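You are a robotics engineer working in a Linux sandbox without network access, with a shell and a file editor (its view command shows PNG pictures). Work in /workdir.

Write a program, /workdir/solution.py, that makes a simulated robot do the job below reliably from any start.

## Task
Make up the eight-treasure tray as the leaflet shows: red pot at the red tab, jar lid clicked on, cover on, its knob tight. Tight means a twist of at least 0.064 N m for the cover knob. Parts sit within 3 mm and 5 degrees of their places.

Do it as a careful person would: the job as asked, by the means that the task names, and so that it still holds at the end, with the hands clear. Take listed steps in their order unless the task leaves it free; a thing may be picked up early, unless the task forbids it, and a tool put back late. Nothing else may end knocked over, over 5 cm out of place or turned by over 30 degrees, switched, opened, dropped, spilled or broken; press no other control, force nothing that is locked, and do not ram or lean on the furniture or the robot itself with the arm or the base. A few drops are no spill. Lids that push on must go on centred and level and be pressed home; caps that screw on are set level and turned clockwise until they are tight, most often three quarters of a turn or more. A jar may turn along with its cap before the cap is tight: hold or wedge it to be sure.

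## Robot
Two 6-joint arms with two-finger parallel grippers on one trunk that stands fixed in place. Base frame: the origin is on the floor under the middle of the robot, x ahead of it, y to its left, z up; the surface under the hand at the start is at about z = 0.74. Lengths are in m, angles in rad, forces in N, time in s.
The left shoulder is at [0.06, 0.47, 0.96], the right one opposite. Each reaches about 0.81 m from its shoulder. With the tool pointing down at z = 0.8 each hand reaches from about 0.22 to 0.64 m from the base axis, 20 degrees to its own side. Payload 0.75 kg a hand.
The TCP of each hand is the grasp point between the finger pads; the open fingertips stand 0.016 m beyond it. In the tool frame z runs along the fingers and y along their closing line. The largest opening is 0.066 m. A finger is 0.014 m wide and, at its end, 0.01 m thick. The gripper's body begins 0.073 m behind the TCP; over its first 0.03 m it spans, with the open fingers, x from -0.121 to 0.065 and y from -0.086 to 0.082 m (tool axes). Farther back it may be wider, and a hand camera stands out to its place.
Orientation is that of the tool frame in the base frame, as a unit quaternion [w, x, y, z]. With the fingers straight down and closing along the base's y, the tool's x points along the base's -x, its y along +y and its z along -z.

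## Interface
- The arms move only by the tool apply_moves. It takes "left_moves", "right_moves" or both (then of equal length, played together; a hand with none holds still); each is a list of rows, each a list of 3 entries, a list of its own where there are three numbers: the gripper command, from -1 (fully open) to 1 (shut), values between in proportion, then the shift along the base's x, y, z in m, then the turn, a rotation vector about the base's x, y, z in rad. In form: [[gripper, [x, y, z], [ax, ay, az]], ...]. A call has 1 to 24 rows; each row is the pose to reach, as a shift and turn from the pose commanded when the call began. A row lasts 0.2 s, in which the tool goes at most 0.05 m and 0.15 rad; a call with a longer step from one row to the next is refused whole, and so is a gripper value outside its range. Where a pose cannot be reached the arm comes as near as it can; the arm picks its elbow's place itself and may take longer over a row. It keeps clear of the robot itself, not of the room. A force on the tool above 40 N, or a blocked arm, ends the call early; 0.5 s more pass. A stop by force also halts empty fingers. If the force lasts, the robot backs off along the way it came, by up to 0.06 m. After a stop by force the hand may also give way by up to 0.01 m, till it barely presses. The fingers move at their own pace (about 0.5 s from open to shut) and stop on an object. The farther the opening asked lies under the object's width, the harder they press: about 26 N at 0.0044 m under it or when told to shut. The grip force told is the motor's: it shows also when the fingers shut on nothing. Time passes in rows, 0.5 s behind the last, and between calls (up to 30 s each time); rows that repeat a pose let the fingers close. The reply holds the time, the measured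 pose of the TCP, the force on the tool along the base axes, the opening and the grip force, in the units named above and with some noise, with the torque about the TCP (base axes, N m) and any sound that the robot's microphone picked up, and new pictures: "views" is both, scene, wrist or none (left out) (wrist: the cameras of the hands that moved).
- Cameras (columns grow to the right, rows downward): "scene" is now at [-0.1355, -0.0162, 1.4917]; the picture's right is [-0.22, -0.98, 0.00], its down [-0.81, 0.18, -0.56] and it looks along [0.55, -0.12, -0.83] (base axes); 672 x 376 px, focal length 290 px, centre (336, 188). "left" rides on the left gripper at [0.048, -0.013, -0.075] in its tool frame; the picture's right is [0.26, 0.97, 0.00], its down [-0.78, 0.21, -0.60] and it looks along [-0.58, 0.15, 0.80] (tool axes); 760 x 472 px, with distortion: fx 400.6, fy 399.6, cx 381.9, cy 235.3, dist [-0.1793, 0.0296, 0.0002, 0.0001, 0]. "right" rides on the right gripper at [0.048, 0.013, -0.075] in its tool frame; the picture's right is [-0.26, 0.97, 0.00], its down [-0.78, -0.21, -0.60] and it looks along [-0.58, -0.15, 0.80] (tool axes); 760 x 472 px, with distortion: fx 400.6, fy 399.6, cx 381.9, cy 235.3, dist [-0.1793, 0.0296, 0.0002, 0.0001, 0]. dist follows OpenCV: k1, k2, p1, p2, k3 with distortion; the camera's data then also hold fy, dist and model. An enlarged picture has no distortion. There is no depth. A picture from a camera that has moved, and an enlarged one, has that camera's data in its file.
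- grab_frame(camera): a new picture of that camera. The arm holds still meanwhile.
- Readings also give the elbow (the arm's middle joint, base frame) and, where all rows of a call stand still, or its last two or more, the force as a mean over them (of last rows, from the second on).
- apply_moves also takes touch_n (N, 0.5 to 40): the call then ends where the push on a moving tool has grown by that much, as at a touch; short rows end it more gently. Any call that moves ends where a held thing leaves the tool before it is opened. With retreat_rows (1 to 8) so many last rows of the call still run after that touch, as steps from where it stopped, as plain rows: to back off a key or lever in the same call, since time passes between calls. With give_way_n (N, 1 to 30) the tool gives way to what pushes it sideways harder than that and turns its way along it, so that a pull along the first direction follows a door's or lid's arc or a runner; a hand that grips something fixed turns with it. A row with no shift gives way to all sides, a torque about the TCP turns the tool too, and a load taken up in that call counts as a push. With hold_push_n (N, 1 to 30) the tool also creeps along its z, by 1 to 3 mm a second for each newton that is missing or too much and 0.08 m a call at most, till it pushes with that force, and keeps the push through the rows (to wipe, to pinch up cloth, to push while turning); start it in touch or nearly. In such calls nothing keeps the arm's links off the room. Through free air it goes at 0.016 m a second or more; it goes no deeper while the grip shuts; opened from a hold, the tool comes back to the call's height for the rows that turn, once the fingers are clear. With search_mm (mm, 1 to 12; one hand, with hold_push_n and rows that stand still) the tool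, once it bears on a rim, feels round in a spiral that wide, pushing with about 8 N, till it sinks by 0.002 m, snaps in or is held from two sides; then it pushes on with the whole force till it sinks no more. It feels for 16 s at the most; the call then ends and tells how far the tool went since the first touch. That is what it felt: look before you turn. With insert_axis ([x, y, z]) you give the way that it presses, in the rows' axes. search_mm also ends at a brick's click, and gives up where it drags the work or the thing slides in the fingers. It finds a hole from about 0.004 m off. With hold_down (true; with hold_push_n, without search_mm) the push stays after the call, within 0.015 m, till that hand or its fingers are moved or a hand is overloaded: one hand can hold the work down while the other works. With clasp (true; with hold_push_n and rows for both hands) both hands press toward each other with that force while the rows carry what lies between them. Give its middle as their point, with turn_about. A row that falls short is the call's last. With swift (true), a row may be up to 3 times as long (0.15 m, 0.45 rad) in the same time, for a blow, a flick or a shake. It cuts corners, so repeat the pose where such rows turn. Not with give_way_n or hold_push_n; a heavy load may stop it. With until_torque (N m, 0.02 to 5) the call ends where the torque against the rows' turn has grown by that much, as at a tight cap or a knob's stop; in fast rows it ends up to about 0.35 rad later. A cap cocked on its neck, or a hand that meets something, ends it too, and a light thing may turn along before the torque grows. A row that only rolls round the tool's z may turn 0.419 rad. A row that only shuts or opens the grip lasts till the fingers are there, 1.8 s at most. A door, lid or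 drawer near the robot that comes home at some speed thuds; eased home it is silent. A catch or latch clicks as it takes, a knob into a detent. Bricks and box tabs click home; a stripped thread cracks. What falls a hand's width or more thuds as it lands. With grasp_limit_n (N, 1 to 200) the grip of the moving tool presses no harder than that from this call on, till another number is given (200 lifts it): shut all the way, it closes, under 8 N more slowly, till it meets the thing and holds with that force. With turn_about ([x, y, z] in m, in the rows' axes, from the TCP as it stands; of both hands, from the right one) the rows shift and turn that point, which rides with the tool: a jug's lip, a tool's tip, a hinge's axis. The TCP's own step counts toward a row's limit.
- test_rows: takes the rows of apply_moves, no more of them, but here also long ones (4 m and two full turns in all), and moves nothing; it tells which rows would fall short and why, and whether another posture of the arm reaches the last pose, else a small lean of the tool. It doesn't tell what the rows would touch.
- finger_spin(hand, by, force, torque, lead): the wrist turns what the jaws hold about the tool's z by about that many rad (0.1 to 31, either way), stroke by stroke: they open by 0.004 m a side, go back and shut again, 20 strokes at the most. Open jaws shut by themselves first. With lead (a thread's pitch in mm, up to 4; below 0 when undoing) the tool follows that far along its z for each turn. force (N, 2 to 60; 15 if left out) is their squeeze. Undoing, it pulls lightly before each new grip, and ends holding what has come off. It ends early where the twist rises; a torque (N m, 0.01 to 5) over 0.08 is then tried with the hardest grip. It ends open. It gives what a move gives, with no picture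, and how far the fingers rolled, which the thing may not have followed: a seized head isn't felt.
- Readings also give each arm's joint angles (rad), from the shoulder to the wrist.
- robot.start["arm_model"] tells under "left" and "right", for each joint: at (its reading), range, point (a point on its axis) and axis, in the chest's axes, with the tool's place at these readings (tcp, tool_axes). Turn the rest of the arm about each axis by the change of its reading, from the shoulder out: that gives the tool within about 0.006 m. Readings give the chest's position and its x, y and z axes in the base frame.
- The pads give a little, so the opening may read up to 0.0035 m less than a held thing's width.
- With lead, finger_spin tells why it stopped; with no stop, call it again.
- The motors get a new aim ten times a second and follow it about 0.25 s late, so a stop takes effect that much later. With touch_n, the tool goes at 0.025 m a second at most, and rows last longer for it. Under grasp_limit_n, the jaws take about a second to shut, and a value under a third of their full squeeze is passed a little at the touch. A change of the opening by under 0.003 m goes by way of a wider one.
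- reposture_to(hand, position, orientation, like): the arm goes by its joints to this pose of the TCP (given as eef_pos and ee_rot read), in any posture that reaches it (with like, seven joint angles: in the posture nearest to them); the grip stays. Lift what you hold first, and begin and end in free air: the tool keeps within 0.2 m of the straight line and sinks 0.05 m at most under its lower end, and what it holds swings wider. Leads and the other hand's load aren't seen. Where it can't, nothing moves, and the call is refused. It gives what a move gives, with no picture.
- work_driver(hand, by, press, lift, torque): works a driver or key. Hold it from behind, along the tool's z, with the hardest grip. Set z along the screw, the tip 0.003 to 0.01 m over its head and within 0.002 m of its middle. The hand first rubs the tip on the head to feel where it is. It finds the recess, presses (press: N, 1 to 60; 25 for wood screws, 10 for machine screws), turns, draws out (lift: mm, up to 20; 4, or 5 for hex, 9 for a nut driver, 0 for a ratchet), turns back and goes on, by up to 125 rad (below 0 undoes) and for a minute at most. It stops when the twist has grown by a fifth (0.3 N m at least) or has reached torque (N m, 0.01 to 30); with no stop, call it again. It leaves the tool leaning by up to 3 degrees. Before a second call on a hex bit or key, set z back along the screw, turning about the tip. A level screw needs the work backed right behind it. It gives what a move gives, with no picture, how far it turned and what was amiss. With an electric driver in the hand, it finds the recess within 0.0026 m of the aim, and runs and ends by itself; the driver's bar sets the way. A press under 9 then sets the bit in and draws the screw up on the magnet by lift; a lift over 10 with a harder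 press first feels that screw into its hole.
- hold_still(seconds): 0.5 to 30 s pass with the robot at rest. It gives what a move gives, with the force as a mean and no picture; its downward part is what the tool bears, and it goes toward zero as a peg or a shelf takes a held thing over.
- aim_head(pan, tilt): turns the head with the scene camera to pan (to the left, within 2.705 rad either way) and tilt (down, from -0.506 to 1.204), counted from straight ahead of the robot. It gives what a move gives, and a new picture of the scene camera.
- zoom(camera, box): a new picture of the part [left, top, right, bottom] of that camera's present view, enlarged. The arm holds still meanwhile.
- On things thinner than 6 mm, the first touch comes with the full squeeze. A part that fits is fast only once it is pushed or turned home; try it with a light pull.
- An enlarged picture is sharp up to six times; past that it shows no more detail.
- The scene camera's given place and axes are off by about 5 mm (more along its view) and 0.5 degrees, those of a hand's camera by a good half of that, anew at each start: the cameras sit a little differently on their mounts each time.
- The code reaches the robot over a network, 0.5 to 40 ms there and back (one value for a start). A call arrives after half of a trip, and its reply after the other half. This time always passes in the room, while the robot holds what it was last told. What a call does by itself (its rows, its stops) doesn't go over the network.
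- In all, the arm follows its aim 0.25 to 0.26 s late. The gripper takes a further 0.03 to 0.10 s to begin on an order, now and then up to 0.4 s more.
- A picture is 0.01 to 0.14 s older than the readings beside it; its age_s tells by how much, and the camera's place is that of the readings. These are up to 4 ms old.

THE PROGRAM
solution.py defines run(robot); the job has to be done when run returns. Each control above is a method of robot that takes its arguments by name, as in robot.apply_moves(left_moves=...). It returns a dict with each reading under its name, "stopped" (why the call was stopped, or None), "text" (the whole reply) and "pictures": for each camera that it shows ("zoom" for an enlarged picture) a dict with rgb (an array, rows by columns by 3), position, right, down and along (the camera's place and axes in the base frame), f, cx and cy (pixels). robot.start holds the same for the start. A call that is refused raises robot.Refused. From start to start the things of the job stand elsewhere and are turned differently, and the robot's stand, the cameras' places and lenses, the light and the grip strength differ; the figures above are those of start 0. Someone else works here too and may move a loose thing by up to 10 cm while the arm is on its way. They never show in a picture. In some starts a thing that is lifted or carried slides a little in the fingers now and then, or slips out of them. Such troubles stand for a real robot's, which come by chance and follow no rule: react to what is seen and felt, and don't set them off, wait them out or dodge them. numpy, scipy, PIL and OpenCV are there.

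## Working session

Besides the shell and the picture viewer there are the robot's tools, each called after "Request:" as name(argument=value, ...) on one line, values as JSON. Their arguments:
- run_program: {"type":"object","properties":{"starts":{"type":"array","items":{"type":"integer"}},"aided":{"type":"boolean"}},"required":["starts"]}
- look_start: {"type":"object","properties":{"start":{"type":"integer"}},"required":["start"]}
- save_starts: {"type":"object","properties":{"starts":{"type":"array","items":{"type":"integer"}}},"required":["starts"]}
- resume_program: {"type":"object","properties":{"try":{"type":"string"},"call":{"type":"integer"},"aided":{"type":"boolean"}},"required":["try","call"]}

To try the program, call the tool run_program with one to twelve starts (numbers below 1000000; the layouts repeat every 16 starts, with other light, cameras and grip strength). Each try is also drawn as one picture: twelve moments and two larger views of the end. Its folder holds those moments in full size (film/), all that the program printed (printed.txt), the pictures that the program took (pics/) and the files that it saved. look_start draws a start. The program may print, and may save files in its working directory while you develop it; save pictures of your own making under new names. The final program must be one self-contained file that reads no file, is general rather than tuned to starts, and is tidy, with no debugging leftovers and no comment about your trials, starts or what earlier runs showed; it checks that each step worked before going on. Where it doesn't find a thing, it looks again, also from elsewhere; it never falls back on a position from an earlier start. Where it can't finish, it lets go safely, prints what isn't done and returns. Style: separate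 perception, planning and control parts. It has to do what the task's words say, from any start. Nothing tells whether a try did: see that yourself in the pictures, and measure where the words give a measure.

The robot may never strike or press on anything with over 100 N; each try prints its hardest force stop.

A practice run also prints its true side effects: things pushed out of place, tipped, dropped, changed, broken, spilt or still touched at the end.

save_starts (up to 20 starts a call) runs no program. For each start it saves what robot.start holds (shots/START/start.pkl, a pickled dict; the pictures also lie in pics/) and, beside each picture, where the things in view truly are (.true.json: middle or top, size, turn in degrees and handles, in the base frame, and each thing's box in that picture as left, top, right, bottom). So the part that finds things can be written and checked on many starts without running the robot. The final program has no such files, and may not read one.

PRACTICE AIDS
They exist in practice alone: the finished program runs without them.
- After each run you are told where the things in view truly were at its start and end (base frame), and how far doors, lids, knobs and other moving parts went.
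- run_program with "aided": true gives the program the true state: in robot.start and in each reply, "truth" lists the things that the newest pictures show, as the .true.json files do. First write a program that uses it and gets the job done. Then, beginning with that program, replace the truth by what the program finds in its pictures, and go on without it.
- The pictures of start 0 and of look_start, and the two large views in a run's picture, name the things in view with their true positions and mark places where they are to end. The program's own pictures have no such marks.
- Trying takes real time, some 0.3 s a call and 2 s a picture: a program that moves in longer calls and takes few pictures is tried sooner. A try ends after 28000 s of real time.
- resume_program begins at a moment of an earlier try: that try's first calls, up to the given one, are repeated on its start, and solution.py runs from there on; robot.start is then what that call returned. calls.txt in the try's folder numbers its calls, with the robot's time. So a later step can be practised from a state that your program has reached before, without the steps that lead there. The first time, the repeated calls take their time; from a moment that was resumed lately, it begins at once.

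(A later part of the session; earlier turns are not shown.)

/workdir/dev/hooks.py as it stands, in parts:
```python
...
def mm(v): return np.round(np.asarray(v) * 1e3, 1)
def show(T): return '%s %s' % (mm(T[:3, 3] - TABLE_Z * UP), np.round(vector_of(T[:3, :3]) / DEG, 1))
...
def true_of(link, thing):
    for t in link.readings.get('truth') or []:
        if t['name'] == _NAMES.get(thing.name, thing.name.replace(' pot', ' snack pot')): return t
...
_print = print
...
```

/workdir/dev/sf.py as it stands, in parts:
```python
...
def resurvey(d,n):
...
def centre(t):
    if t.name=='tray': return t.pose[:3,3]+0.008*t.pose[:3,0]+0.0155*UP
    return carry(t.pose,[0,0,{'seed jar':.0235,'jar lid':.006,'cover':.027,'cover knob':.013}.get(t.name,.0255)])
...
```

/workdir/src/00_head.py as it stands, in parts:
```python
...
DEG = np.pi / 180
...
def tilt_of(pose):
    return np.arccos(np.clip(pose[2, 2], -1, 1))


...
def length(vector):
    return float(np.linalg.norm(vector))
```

```bash
cd /workdir && cat src/40_arm.py src/60_job.py
```

```text
# ======================================================================================================
# Control: the link to the robot, and its arms
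# ======================================================================================================

class Link:
    """The robot and its newest readings."""

    def __init__(self, robot):
        self.robot, self.readings, self.sounds = robot, dict(robot.start), []

    def call(self, control, **arguments):
        try:
            reply = getattr(self.robot, control)(**arguments)
        except self.robot.Refused as refusal:
            raise Trouble(f"the robot refused {control}: {refusal}") from refusal
        self.readings.update(reply)
        self.sounds += [line[len("heard:"):].strip() for line in reply["text"].splitlines() if line.startswith("heard:")]
        return reply


class Arm:
    """One arm. Its soft joints sag and stick, so each command leads the joint angles that are wanted.

    `tool` is the true pose of the tool, `aim` the pose last commanded, `load` the thing in the hand and `hold` that
    thing's pose in the tool frame.
    """

    STIFFNESS = np.array([43.0, 265, 227, 18, 37, 10])  # N m / rad
    BREAKAWAY = np.array([0.001, 0.0015, 0.002, 0.002, 0.002, 0.002])  # a shorter way gets only a part of the lead

    def __init__(self, link, side):
        self.link, self.side, self.sign = link, side, 1 if side == "left" else -1
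        self.chain = Chain(side, link.readings)
        self.calibration = Calibration(self.chain)
        self.aim = self.chain.pose(self.joints)
        self.mount = inverse(self.aim) @ camera_pose(link.readings["pictures"][side])
        self.rest = self.chain.solve(pose_of([0.3, 0.56 * self.sign, 1.03], rot_z(0.36 * self.sign) @ DOWN))
        self.wanted_gap, self.bias = WIDEST_GAP, np.zeros(6)
        self.load = self.hold = None

    def reading(self, name):
        return self.link.readings[f"{self.side}_{name}"]

    @property
    def joints(self):
        """The joint angles, with the digits that their readings lack taken from the position of the tool."""
        joints = self.chain.from_reading(self.reading("joint angles"))
        jacobian = self.chain.jacobian(joints)[:3]
        miss = self.reading("eef_pos") - self.chain.pose(joints)[:3, 3]
        return joints + jacobian.T @ np.linalg.solve(jacobian @ jacobian.T + 0.02 * np.eye(3), miss)

    @property
    def tool(self):
        return self.calibration.true_pose(self.joints)

    @property
    def gap(self):
        return max(0.0, self.reading("finger_gap"))

    @property
    def holding(self):
        return self.load is not None and self.gap > 0.002

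    def lead(self, joints, senses, force):
        """How far the command must lie beyond the joints for them to get there, moving in these senses."""
        points, axes, pose = self.chain.links(joints)
        outreach = length((points[3] - points[0])[:2]) - 0.45
        levers = axes @ np.cross(pose[:3, 2], -UP)
        sag = np.array([0, -0.0193 - 0.045 * outreach, -0.0082, -0.019 * levers[3], -0.0095 * levers[4], 0])
        friction = np.array([0.0053, 0.0127 + 0.02 * outreach, 0.0088, 0.0024, 0.0036, 0.0056])
        return sag + senses * friction + np.cross(axes, pose[:3, 3] - points) @ force / self.STIFFNESS

    def command(self, poses, **options):
        """Sends poses as rows, adding rows where a step would be too long."""
        rows, grip = [self.aim], float(np.clip(1 - 2 * self.wanted_gap / WIDEST_GAP, -1, 1))
        for pose in poses:
            start, step = rows[-1], twist_between(rows[-1], pose)
            count = int(max(length(step[:3]) / 0.048, length(step[3:]) / 0.145)) + 1
            rows += [twisted(start, step * (k + 1) / count, start[:3, 3]) for k in range(count)]
        for first in range(1, len(rows), 24):
            twists = [twist_between(self.aim, pose) for pose in rows[first:first + 24]]
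            moves = {f"{self.side}_moves": [[grip, twist[:3].tolist(), twist[3:].tolist()] for twist in twists]}
            reply = self.link.call("apply_moves", views="none", **moves, **options)
            self.aim = rows[first:first + 24][-1]
            if reply["stopped"]:
                self.aim = self.chain.pose(self.joints + self.lead(self.joints, 0, np.zeros(3)))
                raise Trouble(f"the {self.side} arm was stopped: {reply['stopped']}")

    def follow(self, path, speed, force=np.zeros(3), free=True):
        """Moves along a path of joint angles, easing in and out. In free air it learns from what is left of the way."""
        path = np.vstack([self.joints, self.chain.within_reach(path)])
        places = np.array([self.chain.pose(joints)[:3, 3] for joints in path])
        steps = np.maximum(np.linalg.norm(np.diff(places, axis=0), axis=1), 0.25 * np.abs(np.diff(path, axis=0)).max(axis=1))
        way = np.r_[0, np.cumsum(steps + 1e-9)]
        count = int(way[-1] / (0.2 * speed)) + 2
        shares = np.linspace(0, 1, count + 1)[1:]
        marks = way[-1] * (shares - 0.1 * np.sin(2 * np.pi * shares))
        previous, senses, poses = path[0], np.zeros(6), []
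        for joints in np.stack([np.interp(marks, way, angles) for angles in path.T], axis=1):
            previous, senses = joints, np.clip(senses + (joints - previous) / self.BREAKAWAY, -1, 1)
            pose = self.chain.pose(joints + self.lead(joints, senses, force))
            poses.append(twisted(pose, self.bias, pose[:3, 3]))
        self.command(poses)
        if free:
            left = self.chain.jacobian(path[-1]) @ ((path[-1] - self.joints) * (np.abs(senses) > 0.99))
            self.bias += 0.4 * left / max(1.0, length(left[:3]) / 0.008, length(left[3:]) / 0.03)

    def go(self, pose, speed=0.04, **options):
        """Moves the tool straight to a true pose."""
        start, step = self.tool, twist_between(self.tool, pose)
        line = np.array([twisted(start, share * step, start[:3, 3]) for share in np.linspace(0, 1, 9)[1:]])
        self.follow(self.calibration.joints_for(line), speed, **options)

    def miss(self, pose):
        """How far the tool is from a pose, sideways; height and turn count less."""
        step = twist_between(self.tool, pose)
        return length(step * [1, 1, 0.4, 0.04, 0.04, 0.04])

    def settle(self, pose, tolerance=0.001, tries=4):
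        for _ in range(tries):
            if self.miss(pose) < tolerance:
                break
            self.go(pose)

    def swing_to(self, joints):
        """Goes to a posture by the robot's own planning, after which the commanded pose is known."""
        pose = self.chain.pose(joints)
        x, y, z, w = Rotation.from_matrix(pose[:3, :3]).as_quat()
        self.link.call("reposture_to", hand=self.side, position=pose[:3, 3].tolist(), orientation=[w, x, y, z],
                       like=self.chain.as_reading(joints).tolist())
        self.aim, self.bias = pose, np.zeros(6)

    def twist(self):
        """The clockwise twist that the wrist bears, its own friction included, as a mean over some readings."""
        torques = [self.link.call("hold_still", seconds=0.5)[f"{self.side}_torque"] for _ in range(5)]
        return -np.mean(torques, axis=0) @ self.tool[:3, 2]

    def set_gap(self, gap, **options):
        self.wanted_gap = gap
        self.command([self.aim] * 2, **options)


# ======================================================================================================
# The job
# ======================================================================================================

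Step = collections.namedtuple("Step", "words done action")


class Job:
    """Works through the leaflet's steps. After a trouble it clears the hands, looks over the table afresh and goes on
    with the first step that is not done."""

    MOST_TRIES = 10

    def __init__(self, robot):
        self.link, self.kit = Link(robot), Kit()
        self.arms = [Arm(self.link, side) for side in ("left", "right")]
        self.eyes = Eyes(self.link, self.kit)
        self.planner = Planner(self.kit, self.arms, self.eyes)
        self.hands = Hands(self.kit, self.arms, self.eyes, self.planner)
        self.tray_shifted, self.tray_settled = np.zeros(3), None
        self.ready = self.knob_tight = False

    def tray_in_reach(self):
        """Whether the tray still stands where it was found to be within reach, or has no wall left to be shifted by."""
        if all(pot.placed for pot in self.kit.pots):
            return True
        return self.tray_settled is not None and length(self.kit.tray.pose[:3, 3] - self.tray_settled) < 0.02

    def steps(self):
        kit = self.kit
        yield Step("look over the table", self.ready, self.get_ready)
        yield Step("find the tray", kit.tray.pose is not None, functools.partial(self.search, kit.tray))
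        for thing in kit.found():
            yield Step(f"set the {thing.name} upright", not thing.askew, functools.partial(self.set_upright, thing))
        yield Step("bring the tray within reach", kit.tray.pose is not None and self.tray_in_reach(), self.shift_tray)
        for thing in kit.sequence:
            yield Step(f"find the {thing.name}", thing.pose is not None, functools.partial(self.search, thing))
            yield Step(f"put the {thing.name} in its place", thing.placed, functools.partial(self.bring, thing))
            if thing is kit.lid:
                yield Step("click the jar lid on", "snap" in self.link.sounds, self.click_lid)
        yield Step("tighten the cover knob", self.knob_tight, self.tighten_knob)
        yield Step("take the hands away", self.hands.working is None, self.hands.park)

    def steps_left(self):
        return [step for step in self.steps() if not step.done]

    def work(self):
        tries = collections.Counter()
        while self.steps_left():
            step = self.steps_left()[0]
            tries[step.words] += 1
            if tries[step.words] > self.MOST_TRIES:
                break
            try:
                step.action()
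            except Changed as news:
                print(f"Planning anew: {news}.")
                if any(arm.load for arm in self.arms):
                    self.recover()
            except Trouble as trouble:
                print(f"Could not {step.words}: {trouble}.")
                self.recover()

    def recover(self):
        for attempt in range(6):
            try:
                if attempt >= 3:
                    self.hands.unload()
                self.hands.get_clear()
                if self.ready:
                    self.eyes.survey()
                return
            except Trouble as trouble:
                print(f"Could not clear the hands: {trouble}.")

    def get_ready(self):
        """Takes the arms out of the head's view, finds the things, and lets each arm learn where it is."""
        for arm in self.arms:
            arm.swing_to(arm.rest)
        for arm in self.arms:
            for roll in (0.6, -0.6, 1.2, -1.2, 0.0):
                if self.eyes.find_mount(arm):
                    break
                arm.swing_to(arm.rest + [0, 0, 0, 0, -0.3, roll])
        self.eyes.aim_head(0, 0.9)
        self.eyes.survey()
        if not self.kit.found():
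            raise Trouble("nothing of the job is to be seen")
        self.planner.mark_bench()
        middle = np.mean([thing.pose[1, 3] for thing in self.kit.found()])
        for arm in self.arms:
            self.hands.look_over(arm, 0.36, middle / 2 + 0.16 * arm.sign)
        self.ready = True

    def search(self, thing):
        """Looks for a thing again with the head, and then with each hand from several places."""
        self.hands.park()
        self.eyes.survey()
        for arm, x, y in itertools.product(self.arms, (0.3, 0.42), (0.08, 0.24, 0.4)):
            if thing.pose is None:
                self.hands.look_over(arm, x, y * arm.sign)
                self.eyes.find([thing], [self.eyes.hand_view])
        if thing.pose is None:
            raise Trouble("it is nowhere to be seen")

    def set_upright(self, thing):
        self.hands.move_to_spot(self.planner.righting(thing))

    def shift_tray(self):
        """Shifts the tray a little where that makes its places easier to reach; what is in its way is moved first."""
        tray = self.kit.tray
        shift, in_way = self.planner.tray_shift(self.tray_shifted)
        for thing in in_way:
            self.hands.move_to_spot(self.planner.route(thing, shifted(self.kit.place_of(thing), shift), self.planner.swept(shift)))
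        if shift.any():
            self.hands.drag_tray(self.planner.drag(shift))
        self.tray_shifted, self.tray_settled = self.tray_shifted + shift, tray.pose[:3, 3]

    def bring(self, thing):
        """Brings a thing to its place, or to a spot from which it can be brought there."""
        leg = self.planner.route(thing, self.kit.place_of(thing))
        if leg.spot is None:
            self.hands.move_into_tray(leg)
        else:
            self.hands.move_to_spot(leg)

    def click_lid(self):
        self.hands.press_lid(self.planner.press(self.kit.lid))

    def tighten_knob(self):
        self.hands.screw_on(*self.planner.strokes(self.kit.knob))
        self.knob_tight = True


def run(robot):
    job = Job(robot)
    job.work()
    if job.steps_left():
        job.recover()
        print("Not done: " + "; ".join(step.words for step in job.steps_left()) + ".")
    else:
        print("The tray is made up and its knob is tight.")
```

```bash
cd /workdir && cat src/50_skills.py; cat dev/mk.sh dev/sf.py dev/xd.py
```

```text
# ======================================================================================================
# Control: skills
# ======================================================================================================

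class Hands:
    """Moves the arms about, grips things and sets them down, always by what the hand's camera shows."""

    LIGHT_GRIP, FIRM_GRIP = 10, 19  # N
    TIGHT_TWIST = 0.11  # N m; well over what is asked, as the reading is coarse
    SHORT_TURN = 6 * DEG

    def __init__(self, kit, arms, eyes, planner):
        self.kit, self.arms, self.eyes, self.planner = kit, arms, eyes, planner
        self.working = None

    def travel(self, arm, pose):
        if self.working is not arm:
            self.park()
            self.working = arm
        for run_of_joints in self.planner.path(arm, pose):
            arm.follow(run_of_joints, 0.12 if arm.load else 0.22)

    def park(self):
        if self.working:
            self.travel(self.working, self.working.calibration.true_pose(self.working.rest))
            self.working = None

    def look_over(self, arm, x, y):
        """Looks down on the table with a hand's camera, by which the arm also learns where it is."""
        self.travel(arm, pose_of([x, y, TABLE_Z + 0.2], DOWN))
        self.eyes.look(arm)

    def sight(self, arm, thing, glance=False):
        """Looks at a thing that may have moved a little, and makes sure that nothing round it has been put elsewhere."""
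        amiss = self.eyes.look(arm, thing, with_head=thing.askew or thing.placed and not glance)
        if glance or amiss:
            self.check_round(arm, thing.pose)
        if thing.placed:
            thing.placed = thing not in amiss and self.kit.sits(thing)
            if not thing.placed:
                raise Trouble(f"the {thing.name} does not sit in its place")
            self.kit.seat(thing)
        if thing in amiss:
            raise Trouble(f"the {thing.name} is not where it should be")
        if thing.askew and self.kit.sits(thing):
            self.kit.seat(thing)
            raise Changed(f"the {thing.name} has settled into its place")

    def check_round(self, arm, pose):
        for thing in self.eyes.glance(pose[:3, 3], arm.load):
            raise Changed(f"the {thing.name} has been moved")

    def reach(self, leg):
        """Brings the open fingers round a thing's handle."""
        arm, thing = leg.arm, leg.thing
        arm.wanted_gap = leg.gap
        self.travel(arm, self.planner.viewpoint(arm, thing.pose @ leg.grip))
        self.sight(arm, thing, glance=True)
        arm.go(leg.hover(thing.pose @ leg.grip, 0.004), 0.06)
        self.sight(arm, thing)
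        arm.settle(leg.hover(thing.pose @ leg.grip), 0.0012)
        arm.go(thing.pose @ leg.grip, 0.03)
        self.close_in(leg)

    def close_in(self, leg):
        leg.arm.settle(leg.thing.pose @ leg.grip, 0.0012, 2)
        if leg.arm.miss(leg.thing.pose @ leg.grip) > 0.0035:
            raise Trouble(f"the fingers did not get round the {leg.thing.name}")

    def grip(self, leg, squeeze=200):
        arm, thing = leg.arm, leg.thing
        arm.set_gap(0.0, grasp_limit_n=squeeze)
        if not max(0.001, leg.width - 0.004) < arm.gap < leg.width + 0.003:
            raise Trouble(f"the fingers shut to {arm.gap * 1000:.1f} mm on the {thing.name}")

    def take(self, leg):
        arm, thing = leg.arm, leg.thing
        self.reach(leg)
        self.grip(leg)
        gripped = inverse(arm.tool) @ thing.pose @ leg.grip
        squared_up = np.r_[0, -carry(gripped, PAD)[1], 0, np.cross(gripped[:3, 1], [0, 1, 0])]
        arm.load, arm.hold = thing, twisted(gripped, squared_up, carry(gripped, PAD)) @ inverse(leg.grip)
        self.eyes.look(arm)

    def let_go(self, leg):
        """Opens the fingers, draws them back and looks where the thing has come to rest."""
        arm, thing = leg.arm, leg.thing
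        held, goal, arm.load = arm.tool @ arm.hold, self.goal_of(leg), None
        arm.set_gap(leg.gap)
        self.kit.put(thing, turned(pose_of([*held[:2, 3], goal[2, 3]], goal[:3, :3]), yaw_of(held @ inverse(goal))))
        thing.placed = leg.spot is None
        self.draw_back(leg)

    def draw_back(self, leg):
        arm, tool = leg.arm, leg.arm.tool
        arm.go(leg.hover(tool, 0.002), 0.04)
        arm.go(self.planner.viewpoint(arm, tool), 0.08)
        self.sight(arm, leg.thing)

    def goal_of(self, leg):
        return turned(self.kit.place_of(leg.thing), leg.turn) if leg.spot is None else leg.spot

    def over(self, leg, height, offset=(0, 0, 0)):
        """The tool's pose that holds the load at a height over its goal, with an offset along the load's axes."""
        return raised(self.goal_of(leg), height) @ pose_of(offset) @ inverse(leg.arm.hold)

    def height_of(self, leg):
        return leg.arm.tool[2, 3] - self.over(leg, 0)[2, 3]

    def carry_over(self, leg, height):
        """Lifts the load and carries it to a height over its goal."""
        leg.arm.go(raised(leg.arm.tool, 0.015), 0.04)
        self.travel(leg.arm, self.over(leg, height))
        self.sight_load(leg)

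    def sight_load(self, leg):
        """Looks how the load sits in the fingers, and makes sure that its goal is as it was."""
        arm, tray = leg.arm, self.kit.tray
        if not arm.holding:
            raise Trouble(f"the {leg.thing.name} has slipped out of the fingers")
        if leg.spot is not None:
            self.eyes.look(arm)
            self.check_round(arm, leg.spot)
        elif amiss := set(self.eyes.look(arm, tray, with_head=True)) & {leg.thing, tray}:
            self.check_round(arm, tray.pose)
            raise Trouble(f"the {amiss.pop().name} is not where it should be")

    def move_to_spot(self, leg):
        self.take(leg)
        self.put_down(leg)

    def put_down(self, leg):
        self.carry_over(leg, 0.06)
        if self.lower_till_it_bears(leg) > 0.025:
            self.planner.give_up(leg.spot)
            raise Trouble(f"something is in the way of the {leg.thing.name}")
        self.let_go(leg)

    def lower_till_it_bears(self, leg):
        """Lowers the load in short steps, and gives the height over its goal at which it stops."""
        for height in np.arange(-0.002, self.height_of(leg) - 0.006, 0.014)[::-1]:
            leg.arm.go(self.over(leg, height), 0.04 if height > 0 else 0.02, free=False)
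            if self.height_of(leg) > height + 0.007:
                break
        return self.height_of(leg)

    def move_into_tray(self, leg):
        self.take(leg)
        self.carry_over(leg, leg.thing.depth + 0.022)
        self.lower_in(leg)
        self.let_go(leg)

    def lower_in(self, leg):
        """Lowers the load into its place. Where it does not go down it is lifted again."""
        for _ in range(3):
            leg.arm.go(self.over(leg, leg.thing.depth + 0.008))
            self.sight_load(leg)
            if self.feel_onto_stud(leg) if leg.thing is self.kit.knob else self.slide_in(leg):
                return
        raise Trouble(f"the {leg.thing.name} does not go down into its place")

    def feel_onto_stud(self, leg):
        """Sets the knob down on the stud's end, in one place after another, until it sinks over it."""
        arm, highest = leg.arm, 0.0
        for offset in np.vstack([np.zeros((2, 3)), ring(0.0012, 0, 5), ring(0.0023, 0, 8)]):
            arm.settle(self.over(leg, 0.007, offset), 0.0007)
            arm.go(self.over(leg, -0.0015, offset), 0.015, free=False)
            highest = max(highest, self.height_of(leg))
            if self.height_of(leg) < np.clip(highest - 0.002, 0.001, 0.002):
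                return True
            arm.go(self.over(leg, 0.008, offset), free=False)
        return False

    def slide_in(self, leg):
        """Lowers the load all the way, if it goes; a pot keeps inward until it is past the tray's lip."""
        depth, inward = leg.thing.depth, np.array([0.002, 0, 0]) * (leg.thing in self.kit.pots)
        leg.arm.settle(self.over(leg, depth + 0.005, inward), 0.0008)
        return self.ease_down(leg, max(0, depth - 0.008), 0.75 * inward) and self.ease_down(leg, -0.002, 0.2 * inward)

    def ease_down(self, leg, height, offset):
        """Lowers the load to a height, and works it round a little if it catches on an edge. Tells whether it got there."""
        arm, goal = leg.arm, self.over(leg, height, offset)
        arm.go(goal, 0.02, free=False)
        if self.height_of(leg) > height + 0.005:
            circle = [self.over(leg, self.height_of(leg) - 0.004, offset + aside) for aside in ring(0.002, 0, 8)]
            arm.follow(arm.calibration.joints_for(np.array(circle + [goal])), 0.008, free=False)
        return self.height_of(leg) < height + 0.006

    def drag_tray(self, leg):
        self.take(leg)
        for _ in range(3):
            leg.arm.go(leg.spot @ inverse(leg.arm.hold), 0.02, free=False)
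        self.let_go(leg)

    def press_lid(self, leg):
        """Presses the middle of the lid with the shut fingertips, harder and harder, until it is heard to snap."""
        arm, lid, sounds = leg.arm, leg.thing, self.eyes.link.sounds
        arm.wanted_gap = 0.012
        self.travel(arm, raised(lid.pose @ leg.grip, 0.012))
        self.sight(arm, lid)
        arm.settle(raised(lid.pose @ leg.grip, 0.005), 0.0012)
        arm.go(raised(lid.pose @ leg.grip, -0.002), 0.02, free=False)
        touch = arm.tool
        for force in range(6, 31, 4):
            if "snap" not in sounds:
                arm.go(touch, force=-force * UP, free=False)
        arm.go(raised(touch, 0.02), 0.04, free=False)
        if "snap" not in sounds:
            raise Trouble("the jar lid does not click")

    def turn(self, leg, angle, speed, force=0.0):
        """Turns the hand clockwise about the upright through the thing that it is to grip, following the thread."""
        arm, start = leg.arm, leg.arm.tool
        middle, sink = carry(start, inverse(leg.grip)[:3, 3]), THREAD_PITCH / (2 * np.pi) * UP
        arc = [twisted(start, np.r_[-sink * turn, -UP * turn], middle) for turn in np.linspace(0, angle, 31)]
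        arm.follow(arm.calibration.joints_for(np.array(arc)), speed, -force * UP, free=False)

    def turn_back(self, leg):
        """Opens the fingers and brings them round the knob to the beginning of a stroke."""
        arm, knob = leg.arm, leg.thing
        arm.set_gap(leg.gap)
        angle = (yaw_of(knob.pose @ leg.grip @ inverse(arm.tool)) + 0.5) % (2 * np.pi) - 0.5
        arc = [turned(knob.pose, -turn) @ leg.grip for turn in np.linspace(angle, 0, 31)]
        arm.follow(arm.calibration.joints_for(np.array(arc)), 0.2)
        self.sight(arm, knob)
        self.close_in(leg)

    def run_down(self, leg, swing):
        """Runs the knob down its stud, with a grip so light that the fingers slip once it is seated."""
        turns_left = 2 * THREAD_LENGTH / THREAD_PITCH
        while turns_left > 0:
            self.grip(leg, self.LIGHT_GRIP)
            self.turn(leg, swing, 0.12, force=1.5)
            self.turn_back(leg)
            if self.kit.knob_travel() > THREAD_LENGTH - 1.5 * THREAD_PITCH:
                turns_left = min(turns_left, 1.5)
            turns_left -= swing / (2 * np.pi)
        if self.kit.knob_travel() < THREAD_LENGTH - 2 * THREAD_PITCH:
            raise Trouble("the cover knob does not run down its stud")

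    def twists(self, leg, swing):
        """Turns the hand in short steps, and gives the twist in the wrist after each."""
        for _ in range(round(swing / self.SHORT_TURN)):
            self.turn(leg, self.SHORT_TURN, 0.05, force=1.5 * (leg.arm.wanted_gap == 0))
            yield leg.arm.twist()

    def tighten(self, leg, swing):
        """Turns the knob with a firm grip until the wrist feels it tight, in two grips running. The grip stays light
        enough to slip before the tray turns along."""
        friction, felt = np.mean(list(self.twists(leg, 3 * self.SHORT_TURN))), 0
        for squeeze in np.linspace(self.FIRM_GRIP, 1.5 * self.FIRM_GRIP, 12):
            self.turn_back(leg)
            if felt == 2:
                return
            self.grip(leg, squeeze)
            felt = felt + 1 if any(twist - friction > self.TIGHT_TWIST for twist in self.twists(leg, min(swing, 60 * DEG))) else 0
        raise Trouble("the cover knob does not get tight")

    def screw_on(self, leg, swing):
        self.reach(leg)
        if self.kit.knob_travel() < THREAD_LENGTH - THREAD_PITCH:
            self.run_down(leg, swing)
        self.tighten(leg, swing)
        self.draw_back(leg)

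    def get_clear(self):
        """After a trouble: puts down what the working hand still holds, lets go and parks the arm."""
        arm = self.working
        if arm is None:
            return
        if arm.load and not arm.holding:
            arm.load.pose = None
        if not arm.holding or arm.load is self.kit.tray:
            arm.load = None
            arm.set_gap(min(WIDEST_GAP, arm.gap + 0.016))
        arm.go(raised(arm.tool, max(0.0, TABLE_Z + 0.13 - arm.tool[2, 3])), 0.06, free=False)
        arm.swing_to(arm.chain.within_reach(arm.joints))
        if arm.load:
            self.put_down(self.planner.refuge(arm))
        self.park()

    def unload(self):
        """The last resort: lowers what the working hand holds right where it is, and lets go when it bears."""
        arm = self.working
        if arm and arm.load:
            held = arm.tool @ arm.hold
            leg = Leg(arm.load, arm, inverse(arm.hold), arm.gap, shifted(held, (TABLE_Z - held[2, 3]) * UP))
            self.lower_till_it_bears(leg)
            arm.load, leg.thing.pose = None, None
            arm.set_gap(leg.gap)
#!/bin/bash
cd /workdir; cat src/*.py "$@" > solution.py; python3 -m py_compile solution.py && echo built
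"""replay saved surveys and plan the righting: sf.py run:n ..."""
exec(open('/workdir/dev/st.py').read())
def resurvey(d,n):
    st=pickle.load(open(f'runs/{d}/survey{n}.pkl','rb'))
    k=max(m for f in glob.glob(f'runs/{d}/state*.pkl') if (m:=int(re.search(r'state(\d+)',f).group(1)))<int(n))
    j=state(d,k); kit,eyes=j.kit,j.eyes
    for t,P,pl in zip(kit.things,st['poses'],st['placed']): t.pose,t.placed=P,pl
    eyes.head=Body(st['head'][0],doubt=st['head'][1]); zooms=[dict(z,rgb=cv2.imdecode(z['rgb'],1)) for z in st['zooms']]; it=iter(zooms+zooms)
    eyes.link.call=lambda *a,**k:{'pictures':{'zoom':next(it)}}; eyes.link.readings['truth']=st['truth']
    t0=time.time(); _sv(eyes); j.dt=time.time()-t0; j.before=st['poses']; j.zooms=zooms
    for a in j.arms: a.load=None
    return j
def centre(t):
    if t.name=='tray': return t.pose[:3,3]+0.008*t.pose[:3,0]+0.0155*UP
    return carry(t.pose,[0,0,{'seed jar':.0235,'jar lid':.006,'cover':.027,'cover knob':.013}.get(t.name,.0255)])
if __name__=='__main__':
  for a in sys.argv[1:]:
    d,n=a.split(':'); j=resurvey(d,n); link=j.link
    E=np.median([centre(t)-tr['centre'] for t in j.kit.found() if (tr:=true_of(link,t))],axis=0)
    for t,b in zip(j.kit.things,j.before):
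        if t.pose is None: _print(a,t.name,'NOT FOUND'); continue
        if b is None or t.askew or length((b-t.pose)[:3,3])>0.005:
            tr=true_of(link,t); _print(a,t.name,'err',tr and mm(centre(t)-E-tr['centre']),'tilt %.0f'%(tilt_of(t.pose)/DEG),'true',tr and (tr['centre'],tr['tilt']),'%.0fs'%j.dt)
            if t.askew:
                t0=time.time()
                for step in range(4):
                    try: l=j.planner.righting(t)
                    except Trouble as e: _print('    ',e); break
                    _print('    ',l.arm.side,'w %.0f'%(l.width*1e3),'tool z',(t.pose@l.grip)[:3,2].round(2),'->',(l.spot@l.grip)[:3,2].round(2),show(l.spot),'%.0fs'%(time.time()-t0)); t.pose=l.spot
                    if not t.askew: break

# ---- drop campaign (development only) ----
_RNG = [None]; _DROPPED = set(); _ARMED = [None]
SPARED = {'seed jar', 'tray'}
_travel = Hands.travel
def travel(self, arm, pose):
    if _RNG[0] is None: _RNG[0] = np.random.default_rng(int(abs(self.kit.tray.pose[0, 3]) * 1e7) if self.kit.tray.pose is not None else 1) if arm.load else None
    if arm.load and arm.load.name not in _DROPPED | SPARED and length((pose - arm.tool)[:2, 3]) > 0.08: _ARMED[0] = arm
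    try: _travel(self, arm, pose)
    finally: _ARMED[0] = None
Hands.travel = travel
_call2 = Link.call
def call(self, control, **a):
    arm = _ARMED[0]
    if arm and control == 'apply_moves':
        key = arm.side + '_moves'; rows = a[key]
        if length(rows[-1][1][:2]) > 0.05 and len(rows) > 5:
            k = int(_RNG[0].integers(1, len(rows) - 1)); _DROPPED.add(arm.load.name); _ARMED[0] = None
            g = float(np.clip(1 - 2 * (arm.gap + 0.012) / WIDEST_GAP, -1, 1))
            a[key] = rows[:k] + [[g, *r[1:]] for r in rows[k:k + 3]]; a[key] += [[g, *a[key][-1][1:]]] * (len(a[key]) < 24)
            _call2(self, control, **a)
            r = _call2(self, control, views='none', **{key: [[1.0, [0, 0, 0], [0, 0, 0]]] * 2})
            say('DROP', arm.load.name, 'row', k, 'of', len(rows), 'at', show(arm.tool @ arm.hold), self.sounds[-2:])
            return dict(r, stopped='dropped on purpose')
    return _call2(self, control, **a)
Link.call = call
_sv2 = Eyes.survey
def survey(self):
    shots = []; cu = self.close_up
    before = dict(poses=[t.pose for t in self.kit.things], placed=[t.placed for t in self.kit.things], head=(self.head.pose, self.head.doubt, {k: (v if k != 'rgb' else v.shape) for k, v in self.head_picture.items()}))
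    _PICS.clear(); _sv2(self)
    enc = lambda p: {k: (v if k != 'rgb' else cv2.imencode('.png', v)[1]) for k, v in p.items()}
    truth = {t['name']: t for p in _PICS for t in p[1] or []}
    pickle.dump(dict(before, zooms=[enc(p[0]['zoom']) for p in _PICS], truth=list(truth.values()), after=[t.pose for t in self.kit.things]), open('survey%d.pkl' % (len(_N) - 1), 'wb'))
Eyes.survey = survey
```

```bash
cd /workdir && export OMP_NUM_THREADS=1 OPENBLAS_NUM_THREADS=1; nproc; ls runs/022_*/survey*.pkl; cat dev/st.py; cat dev/sv.py; cat dev/hooks.py
```

```text
1
runs/022_start32/survey141.pkl
runs/022_start32/survey145.pkl
runs/022_start32/survey149.pkl
runs/022_start32/survey153.pkl
runs/022_start32/survey157.pkl
runs/022_start32/survey161.pkl
runs/022_start32/survey165.pkl
runs/022_start32/survey169.pkl
runs/022_start32/survey173.pkl
runs/022_start32/survey177.pkl
runs/022_start32/survey181.pkl
runs/022_start32/survey81.pkl
runs/022_start32/survey9.pkl
runs/022_start34/survey109.pkl
runs/022_start34/survey11.pkl
runs/022_start34/survey131.pkl
runs/022_start34/survey211.pkl
runs/022_start34/survey271.pkl
runs/022_start34/survey326.pkl
runs/022_start34/survey380.pkl
runs/022_start34/survey433.pkl
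runs/022_start34/survey490.pkl
runs/022_start34/survey545.pkl
runs/022_start34/survey601.pkl
runs/022_start34/survey605.pkl
runs/022_start34/survey68.pkl
runs/022_start34/survey89.pkl
runs/022_start37/survey125.pkl
runs/022_start37/survey178.pkl
runs/022_start37/survey237.pkl
runs/022_start37/survey294.pkl
runs/022_start37/survey348.pkl
runs/022_start37/survey408.pkl
runs/022_start37/survey462.pkl
runs/022_start37/survey518.pkl
runs/022_start37/survey522.pkl
runs/022_start37/survey67.pkl
runs/022_start37/survey9.pkl
runs/022_start45/survey100.pkl
runs/022_start45/survey104.pkl
runs/022_start45/survey108.pkl
runs/022_start45/survey112.pkl
runs/022_start45/survey116.pkl
runs/022_start45/survey120.pkl
runs/022_start45/survey124.pkl
runs/022_start45/survey84.pkl
runs/022_start45/survey88.pkl
runs/022_start45/survey9.pkl
runs/022_start45/survey92.pkl
runs/022_start45/survey96.pkl
"""load a saved state offline"""
exec(open('/workdir/dev/geo2.py').read())
import types,os,base64,zlib,re,time
_cwd=os.getcwd(); os.chdir('/workdir/tmp'); exec(open('/workdir/dev/hooks.py').read()); os.chdir(_cwd)
np.set_printoptions(precision=2,suppress=True,linewidth=200)
RESUME_AT=0
def state(d,n):
    s=int(re.search(r'start(\d+)',d).group(1))%16
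    start=pickle.load(open(f'/workdir/shots/{s}/start.pkl','rb')); raw=open(f'/workdir/runs/{d}/state{n}.pkl','rb').read()
    start.update(pickle.loads(raw)['readings'])
    return load_state(types.SimpleNamespace(start=start),base64.b64encode(zlib.compress(raw)))
def desc(l): return '%s%s lean %.0f w %.0f'%(l.arm.side[0].upper(),'' if l.spot is None else ' >%s'%show(l.spot),np.arcsin(l.grip[2,0])/-DEG,l.width*1e3)
"""show the zooms of a saved survey round a place: sv.py run n x y"""
exec(open('/workdir/dev/geo2.py').read())
def survey_crop(d,n,x,y,r=0.13):
    st=pickle.load(open(f'runs/{d}/survey{n}.pkl','rb')); best=None
    for z in st['zooms'][:4]:
        v=View(dict(z,rgb=cv2.imdecode(z['rgb'],1)),Body(st['head'][0])); u=v.project([x,y,0.76]); m=min(*u,*(v.size-u))
        if best is None or m>best[0]: best=(m,v)
    return crop(best[1],box((x-r,x+r),(y-r,y+r),(0.76,)),0)
if __name__=='__main__':
    a=sys.argv[1:]; tile([survey_crop(a[k],a[k+1],float(a[k+2]),float(a[k+3])) for k in range(0,len(a),4)],'tmp/a.png',2,640,480)


# ---- development only ----
import pickle, time
np.set_printoptions(precision=1, suppress=True, linewidth=220)
_N = [0]
_LOG = open('dev.txt', 'w')
def say(*a):
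    print(*a, file=_LOG, flush=True)
def mm(v): return np.round(np.asarray(v) * 1e3, 1)
def show(T): return '%s %s' % (mm(T[:3, 3] - TABLE_Z * UP), np.round(vector_of(T[:3, :3]) / DEG, 1))
def draw(view, fit, scale=1):
    im = np.clip(view.image * 190, 0, 255).astype(np.uint8)[..., ::-1].copy()
    im[view.blind > 0] = im[view.blind > 0] * 0.7 + [60, 0, 0]
    for s in fit.sightings:
        if s.view is not view: continue
        px, _ = s.in_picture(); m, w = s.misses(2.0); ok = (abs(m) < 1.3) & (w > 0.15)
        for u, o in zip(px, ok):
            cv2.circle(im, tuple(np.round(u * 16).astype(int)), 14, (0, 255, 0) if o else (255, 0, 255), -1, cv2.LINE_AA, 4)
    return im
_NAMES = {'tray': 'lacquer tray', 'cover': 'tray cover'}
def true_of(link, thing):
    for t in link.readings.get('truth') or []:
        if t['name'] == _NAMES.get(thing.name, thing.name.replace(' pot', ' snack pot')): return t
_look = Eyes.look
_PICS = []
def look(self, arm, *doubtful, with_head=False):
    before = arm.tool; t0 = time.process_time()
    state = dict(poses=[t.pose for t in self.kit.things], placed=[t.placed for t in self.kit.things], side=arm.side, shoulder=arm.chain.shoulder, joints=arm.joints, gap=arm.gap,
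                 cal=(arm.calibration.state.copy(), arm.calibration.covariance.copy(), arm.calibration.last_joints), mount=arm.mount, hold=arm.hold,
                 load=arm.load and arm.load.name, doubtful=[t.name for t in doubtful])
    head = (self.head.pose, self.head.doubt, {k: (v if k != 'rgb' else v.shape) for k, v in self.head_picture.items()}); _PICS.clear()
    amiss = _look(self, arm, *doubtful, with_head=with_head); _N[0] += 1
    enc = lambda p: {k: (v if k != 'rgb' else cv2.imencode('.png', v)[1]) for k, v in p.items()}
    if with_head: state.update(head=head, zoom=enc(_PICS[-1][0]['zoom']))
    state.update(picture=enc(_PICS[-1 - with_head][0][arm.side]), white=self.hand_view.white, truth=_PICS[-1][1],
                 after=[t.pose for t in self.kit.things], camera=self.hand_view.camera.pose)
    pickle.dump(state, open('look%03d.pkl' % _N[0], 'wb'))
    cv2.imwrite('look%03d.jpg' % _N[0], np.vstack([np.pad(draw(v, self.fit), ((0, 0), (0, 760 - v.size[0]), (0, 0))) for v in self.fit.views]))
    d = twist_between(before, arm.tool)
    say('  look%03d t=%.0f %s corr' % (_N[0], self.link.readings['time_s'], arm.side), mm(d[:3]), np.round(d[3:] / DEG, 1), 'sd', mm(np.sqrt(np.diag(self.hand_view.camera.covariance))[:3]),
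        ' '.join('%s:%d/%d' % (t.name.replace('seed ', '').replace('jar ', '').replace('cover ', '')[:3], self.fit.support(t)[0], self.fit.expected(t)) for t in self.kit.found() if self.fit.expected(t) > 10),
        'AMISS %s' % [t.name for t in amiss] if amiss else '', '%.1fs' % (time.process_time() - t0))
    return amiss
Eyes.look = look
def tsay(link, *things):
    for th in things:
        t = true_of(link, th)
        say('     ', th.name, 'est', show(th.pose) if th.pose is not None else None, 'true', t and (t['centre'], t['yaw'], t['tilt'], t['foot_top_z']))
_call = Link.call
def call(self, control, **a):
    r = _call(self, control, **a); _N.append(0)
    if control == 'grab_frame' and (g := np.mean(r['pictures'][a['camera']]['rgb'].min(axis=2) >= 250)) > 0.05: say('    glare %.2f' % g)
    if control in ('zoom', 'grab_frame'): _PICS.append((r['pictures'], r.get('truth')))
    extra = [l for l in r['text'].split('\n') if not l.startswith(('time_s', 'left_', 'right_', 'chest', 'head pan', 'left joints', 'right joints', 'taken')) and l.strip()]
    if (extra and control != 'zoom') or r.get('stopped'): say('  call', len(_N) - 1, control, r.get('stopped'), extra)
    return r
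Link.call = call
def traced(cls, name):
    f = getattr(cls, name)
    def g(self, *a, **k):
        leg = a[0] if a and isinstance(a[0], Leg) else None
        say('[%d] %s' % (len(_N) - 1, name), '%s %s lean %.0f %s' % (leg.thing.name, leg.arm.side, np.arcsin(leg.grip[2, 0]) / -DEG, '' if leg.spot is None else show(leg.spot)) if leg and name in ('reach',) else '')
        r = f(self, *a, **k)
        if leg and name in ('take', 'let_go', 'lower_in'):
            say('   ', name, 'done gap %.1f' % (leg.arm.gap * 1e3), 'F', leg.arm.reading('contact_force'), 'h %.1f' % (self.height_of(leg) * 1e3) if name == 'lower_in' else 'rel ' + show(raised(inverse(self.goal_of(leg)) @ leg.thing.pose, TABLE_Z)) if name == 'let_go' else ''); tsay(self.eyes.link, leg.thing)
        return r
    setattr(cls, name, g)
for _n in ('reach', 'take', 'let_go', 'lower_in', 'press_lid', 'run_down', 'tighten', 'get_clear'): traced(Hands, _n)
_settle = Arm.settle
def settle(self, pose, *a, **k):
    n = len(_N); m = self.miss(pose); _settle(self, pose, *a, **k); say('    settle %.1f -> %s in %d' % (m * 1e3, mm(twist_between(self.tool, pose)), len(_N) - n))
Arm.settle = settle
_JOB = []
_ji = Job.__init__
def ji(self, robot): _ji(self, robot); _JOB.append(self)
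Job.__init__ = ji
def save_state(H):
    st = dict(things=[(t.pose, t.placed) for t in H.kit.things], foreign=H.eyes.foreign, bench=np.packbits(H.planner.bench), head=(H.eyes.head.pose, H.eyes.head.doubt, {k: (v if k != 'rgb' else v.shape) for k, v in H.eyes.head_picture.items()}),
              arms=[{k: v for k, v in vars(a).items() if k not in ('link', 'load', 'chain', 'calibration')} | dict(cal={k: v for k, v in vars(a.calibration).items() if k != 'chain'}, load=a.load and a.load.name) for a in H.arms],
              readings={k: v for k, v in H.eyes.link.readings.items() if k not in ('pictures', 'truth')}, working=H.working and H.working.side, sounds=H.eyes.link.sounds, shifted=_JOB[-1].tray_shifted, settled=_JOB[-1].tray_settled)
    pickle.dump(st, open('state%d.pkl' % (len(_N) - 1), 'wb'))
def load_state(robot, blob):
    import base64, zlib
    st = pickle.loads(zlib.decompress(base64.b64decode(blob)))
    link = Link(robot); link.readings = st['readings'] | link.readings; kit = Kit(); eyes = Eyes(link, kit); eyes.foreign = st['foreign']
    eyes.head = Body(st['head'][0], doubt=st['head'][1]); eyes.head_picture = st['head'][2] | dict(rgb=np.full(st['head'][2]['rgb'], 128, np.uint8))
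    for t, (p, pl) in zip(kit.things, st['things']): t.pose, t.placed = p, pl
    arms = []
    for d in st['arms']:
        a = Arm.__new__(Arm); vars(a).update(d); a.link = link; a.chain = Chain(a.side, link.readings); a.calibration = Calibration(a.chain); vars(a.calibration).update(d['cal'])
        a.load = next((t for t in kit.things if t.name == d['load']), None); arms.append(a)
    pl = Planner(kit, arms, eyes); pl.bench = np.unpackbits(st['bench'])[:pl.bench.size].reshape(pl.bench.shape)
    H = Hands(kit, arms, eyes, pl); H.working = next((a for a in arms if a.side == st['working']), None); link.sounds = st.get('sounds', [])
    _N.extend([0] * RESUME_AT)
    job = Job.__new__(Job); job.link, job.kit, job.eyes, job.arms, job.planner, job.hands = link, kit, eyes, arms, pl, H
    job.ready = True; job.knob_tight = False; job.tray_shifted = st.get('shifted', np.zeros(3)); job.tray_settled = st.get('settled', kit.tray.pose[:3, 3])
    _JOB.append(job)
    return job
_reach = Hands.reach
def reach(self, leg): save_state(self); _reach(self, leg)
Hands.reach = reach
_MOVES = []
_follow = Arm.follow
def follow(self, path, speed, force=np.zeros(3), free=True):
    rec = dict(side=self.side, q0=self.joints, aim0=self.chain.solve(self.aim), path=np.array(path), speed=speed, force=force, free=free, bias=self.bias.copy(), load=self.load and self.load.name, call=len(_N), shoulder=self.chain.shoulder)
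    _follow(self, path, speed, force, free)
    rec.update(q1=self.joints, aim1=self.chain.solve(self.aim), F=self.reading('contact_force'), T=self.reading('torque')); _MOVES.append(rec)
    if np.any(force): say('     push', -force[2], self.reading('contact_force'), mm(self.tool[:3, 3]))
    if not free and self.load and self.load.name == 'cover knob' and speed == 0.015: say('     hop h %.1f' % (_JOB[-1].hands.height_of(Leg(self.load, self, None, 0.01)) * 1e3), mm((self.tool @ self.hold - _JOB[-1].kit.place_of(self.load))[:3, 3]), self.reading('contact_force'))
    if len(_MOVES) % 10 == 0: pickle.dump(_MOVES, open('moves.pkl', 'wb'))
Arm.follow = follow
_glance = Eyes.glance
def glance(self, middle, load=None):
    t0 = time.process_time(); moved = _glance(self, middle, load); say('  glance', [t.name for t in moved], '%.1fs' % (time.process_time() - t0)); tsay(self.link, *moved); return moved
Eyes.glance = glance
_twist = Arm.twist
def twist(self):
    t = _twist(self); say('    twist %.3f gap %.1f grasp %.1f' % (t, self.gap * 1e3, self.reading('grasp_force'))); return t
Arm.twist = twist
_tb = Hands.turn_back
def tb(self, leg):
    _tb(self, leg); k, c, t = (true_of(self.eyes.link, x) for x in (self.kit.knob, self.kit.cover, self.kit.tray))
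    say('    stroke: travel %.1f' % (self.kit.knob_travel() * 1e3), k and (k['centre'], k['yaw'], k['foot_top_z'][0]), c and (c['yaw'], c['tilt']), t and (t['centre'], t['yaw']))
Hands.turn_back = tb
_st = Planner.strokes
def strokes(self, knob):
    leg, swing = _st(self, knob); say('strokes', leg.arm.side, 'swing %.0f' % (swing / DEG)); return leg, swing
Planner.strokes = strokes
_sv = Eyes.survey
def survey(self):
    before = [t.pose for t in self.kit.things]; t0 = time.process_time(); _sv(self); say('[%d] survey %.1fs' % (len(_N) - 1, time.process_time() - t0))
    if any(b is not None for b in before): tsay(self.link, *[t for t, b in zip(self.kit.things, before) if b is None or t.pose is None or length((b - t.pose)[:3, 3]) > 0.005])
Eyes.survey = survey
_print = print
def print(*a, **k):
    _print(*a, **k)
    if 'file' not in k: say('PRINT', len(_N) - 1, *a)
```

```bash
cd /workdir && export OMP_NUM_THREADS=1 OPENBLAS_NUM_THREADS=1; grep -h "DROP" runs/022_*/dev.txt; cat > dev/sf2.py <<'EOF'
exec(open('/workdir/dev/sf.py').read().split("if __name__")[0])
_fn=fitted_near
def fitted_near(view,thing,place,others,fallen):
    t0=time.time(); p,s=_fn(view,thing,place,others,fallen)
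    if fallen or p is not None: _print('   lead',thing.name,fallen,mm(place[:2]),'share %.2f'%s,p is not None and (show(p),'tilt %.0f'%(tilt_of(p)/DEG)),'%.1fs'%(time.time()-t0))
    return p,s
for a in sys.argv[1:]:
    d,n=a.split(':'); j=resurvey(d,n); link=j.link
    for t,b in zip(j.kit.things,j.before):
        if t.pose is None: _print(a,t.name,'NOT FOUND'); continue
        if b is None or t.askew or length((b-t.pose)[:3,3])>0.005:
            tr=true_of(link,t); _print(a,t.name,mm(centre(t)),'tilt %.0f'%(tilt_of(t.pose)/DEG),'true',tr and (tr['centre'],tr['tilt']),'%.0fs'%j.dt)
EOF
python3 dev/sf2.py 022_start45:84 022_start34:68 022_start37:67 022_start32:81 022_start32:141
```

```text
DROP jar lid row 4 of 14 at [ 514.7 -188.3   70.1] [-0.1 -0.2  0.2] []
DROP red pot row 4 of 9 at [398.6 -49.   76.7] [ 0.  -0.1  0.6] ['snap']
DROP jar lid row 16 of 24 at [472.6 -85.9  73. ] [  -0.8    0.3 -104. ] []
DROP blue pot row 16 of 18 at [ 519.4 -340.1   62.1] [  0.3   0.2 -44.9] []
DROP jar lid row 5 of 10 at [524.  -42.8  76. ] [-0.  -0.2  1.6] []
DROP jar lid row 10 of 15 at [504.9 -66.9  72.8] [ -0.1   0.2 -13.4] []
   lead jar lid False [ 516. -565.] share 0.31 ('[ 517.9 -574.4    0. ] [0.  0.  0.3]', 'tilt 0') 0.0s
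   lead jar lid False [ 516. -565.] share 0.31 ('[ 517.8 -574.     0. ] [0.  0.  0.3]', 'tilt 0') 0.0s
   lead jar lid False [ 603. -655.] share 0.40 ('[ 596.3 -661.1    0. ] [0. 0. 0.]', 'tilt 0') 0.0s
   lead jar lid False [ 669. -571.] share 0.33 ('[ 653.8 -576.4    0. ] [ 0.   0.  -0.1]', 'tilt 0') 0.0s
   lead jar lid True [ 708. -313.] share 0.83 ('[ 673.8 -301.4   16.6] [21.2 29.   2.1]', 'tilt 36') 0.4s
022_start45:84 jar lid [ 676.1 -303.   760.8] tilt 39 true ([0.53, -0.125, 0.765], 29) 4s
   lead jar lid False [ 585. -652.] share 0.46 ('[ 578.2 -659.3    0. ] [ 0.   0.  -0.2]', 'tilt 0') 0.0s
   lead jar lid True [ 468. -139.] share 1.00 ('[ 450.9 -139.7   26.8] [-65.4 -29.2  -0.5]', 'tilt 72') 0.5s
022_start34:68 jar lid [ 449.7 -134.8  767.2] tilt 73 true ([0.462, -0.137, 0.766], 52) 4s
   lead jar lid False [ 576. -184.] share 0.92 ('[ 580.1 -183.5    0. ] [0.  0.  0.8]', 'tilt 0') 0.0s
022_start37:67 jar lid [ 580.8 -183.4  746. ] tilt 0 true ([0.583, -0.181, 0.746], 180) 3s
   lead jar lid False [ 495. -289.] share 1.00 ('[ 500.  -288.5    0. ] [0.  0.  0.1]', 'tilt 0') 0.0s
022_start32:81 jar lid [ 500.  -288.4  746. ] tilt 0 true ([0.498, -0.3, 0.746], 0) 3s
   lead red pot False [312. -91.] share 0.30 ('[314.1 -91.5   0. ] [0.  0.  2.2]', 'tilt 0') 0.3s
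   lead red pot False [282. 626.] share 0.28 ('[282.7 641.4   0. ] [  -0.    -0.  -109.5]', 'tilt 0') 0.3s
   lead red pot False [ 585. -475.] share 0.35 ('[ 599.  -486.7    0. ] [  0.    0.  114.3]', 'tilt 0') 0.3s
   lead red pot False [ 585. -472.] share 0.25 ('[ 598.7 -485.9    0. ] [  0.    0.  117.5]', 'tilt 0') 0.3s
   lead red pot False [ 630. -505.] share 0.28 ('[ 617.  -492.9    0. ] [ 0.   0.  -9.9]', 'tilt 0') 0.3s
   lead red pot False [ 618. -700.] share 0.23 ('[ 634.7 -714.     0. ] [  -0.   -0. -117.]', 'tilt 0') 0.3s
   lead red pot False [ 675. -655.] share 0.38 ('[ 656.4 -633.3    0. ] [  0.    0.  -66.4]', 'tilt 0') 0.3s
   lead red pot False [ 675. -700.] share 0.26 ('[ 658.1 -701.6    0. ] [  0.    0.  120.9]', 'tilt 0') 0.2s
   lead red pot False [ 579. -700.] share 0.28 ('[ 587.5 -686.     0. ] [  0.   0. 157.]', 'tilt 0') 0.3s
   lead red pot False [ 441. -490.] share 0.10 ('[ 418.2 -483.5    0. ] [  0.    0.  -68.4]', 'tilt 0') 0.3s
   lead red pot False [ 441. -490.] share 0.11 ('[ 417.8 -482.8    0. ] [  0.    0.  -68.1]', 'tilt 0') 0.3s
   lead red pot False [816. -40.] share 0.17 ('[822.  -23.7   0. ] [  0.    0.  -21.1]', 'tilt 0') 0.3s
   lead red pot False [ 627. -607.] share 0.33 ('[ 636.5 -597.2    0. ] [  -0.    -0.  -109.9]', 'tilt 0') 0.2s
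   lead red pot False [816. 188.] share 0.16 ('[805.4 170.    0. ] [ 0.  0. 10.]', 'tilt 0') 0.3s
   lead red pot False [816. -37.] share 0.15 ('[802.3 -56.5   0. ] [  0.    0.  107.6]', 'tilt 0') 0.2s
   lead red pot False [675.  41.] share 0.16 ('[686.4  62.4   0. ] [  0.    0.  165.4]', 'tilt 0') 0.3s
   lead red pot False [ 669. -121.] share 0.10 ('[ 649.8 -102.7    0. ] [  -0.    -0.  -155.1]', 'tilt 0') 0.3s
   lead red pot False [678.  41.] share 0.20 ('[676.9  56.5   0. ] [  -0.    -0.  -150.4]', 'tilt 0') 0.3s
   lead red pot False [813.  71.] share 0.13 ('[817.1  90.    0. ] [  0.    0.  -12.6]', 'tilt 0') 0.3s
   lead red pot False [702. 164.] share 0.10 ('[714.5 147.9   0. ] [  0.    0.  106.1]', 'tilt 0') 0.2s
   lead red pot False [762. 128.] share 0.16 ('[785.5 112.3   0. ] [  0.    0.  170.9]', 'tilt 0') 0.3s
   lead red pot True [312. -91.] share 0.91 ('[287.4 -99.2  37.3] [-114.4  -24.4 -113.5]', 'tilt 90') 4.0s
022_start32:141 red pot [311.9 -89.1 774.7] tilt 90 true ([0.294, -0.105, 0.777], 90) 13s
```

```bash
cd /workdir && export OMP_NUM_THREADS=1 OPENBLAS_NUM_THREADS=1; python3 dev/sv.py 022_start45 84 0.53 -0.125 022_start45 84 0.69 -0.30 022_start34 68 0.462 -0.137 022_start32 141 0.30 -0.10
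```

```text
(no output)
```

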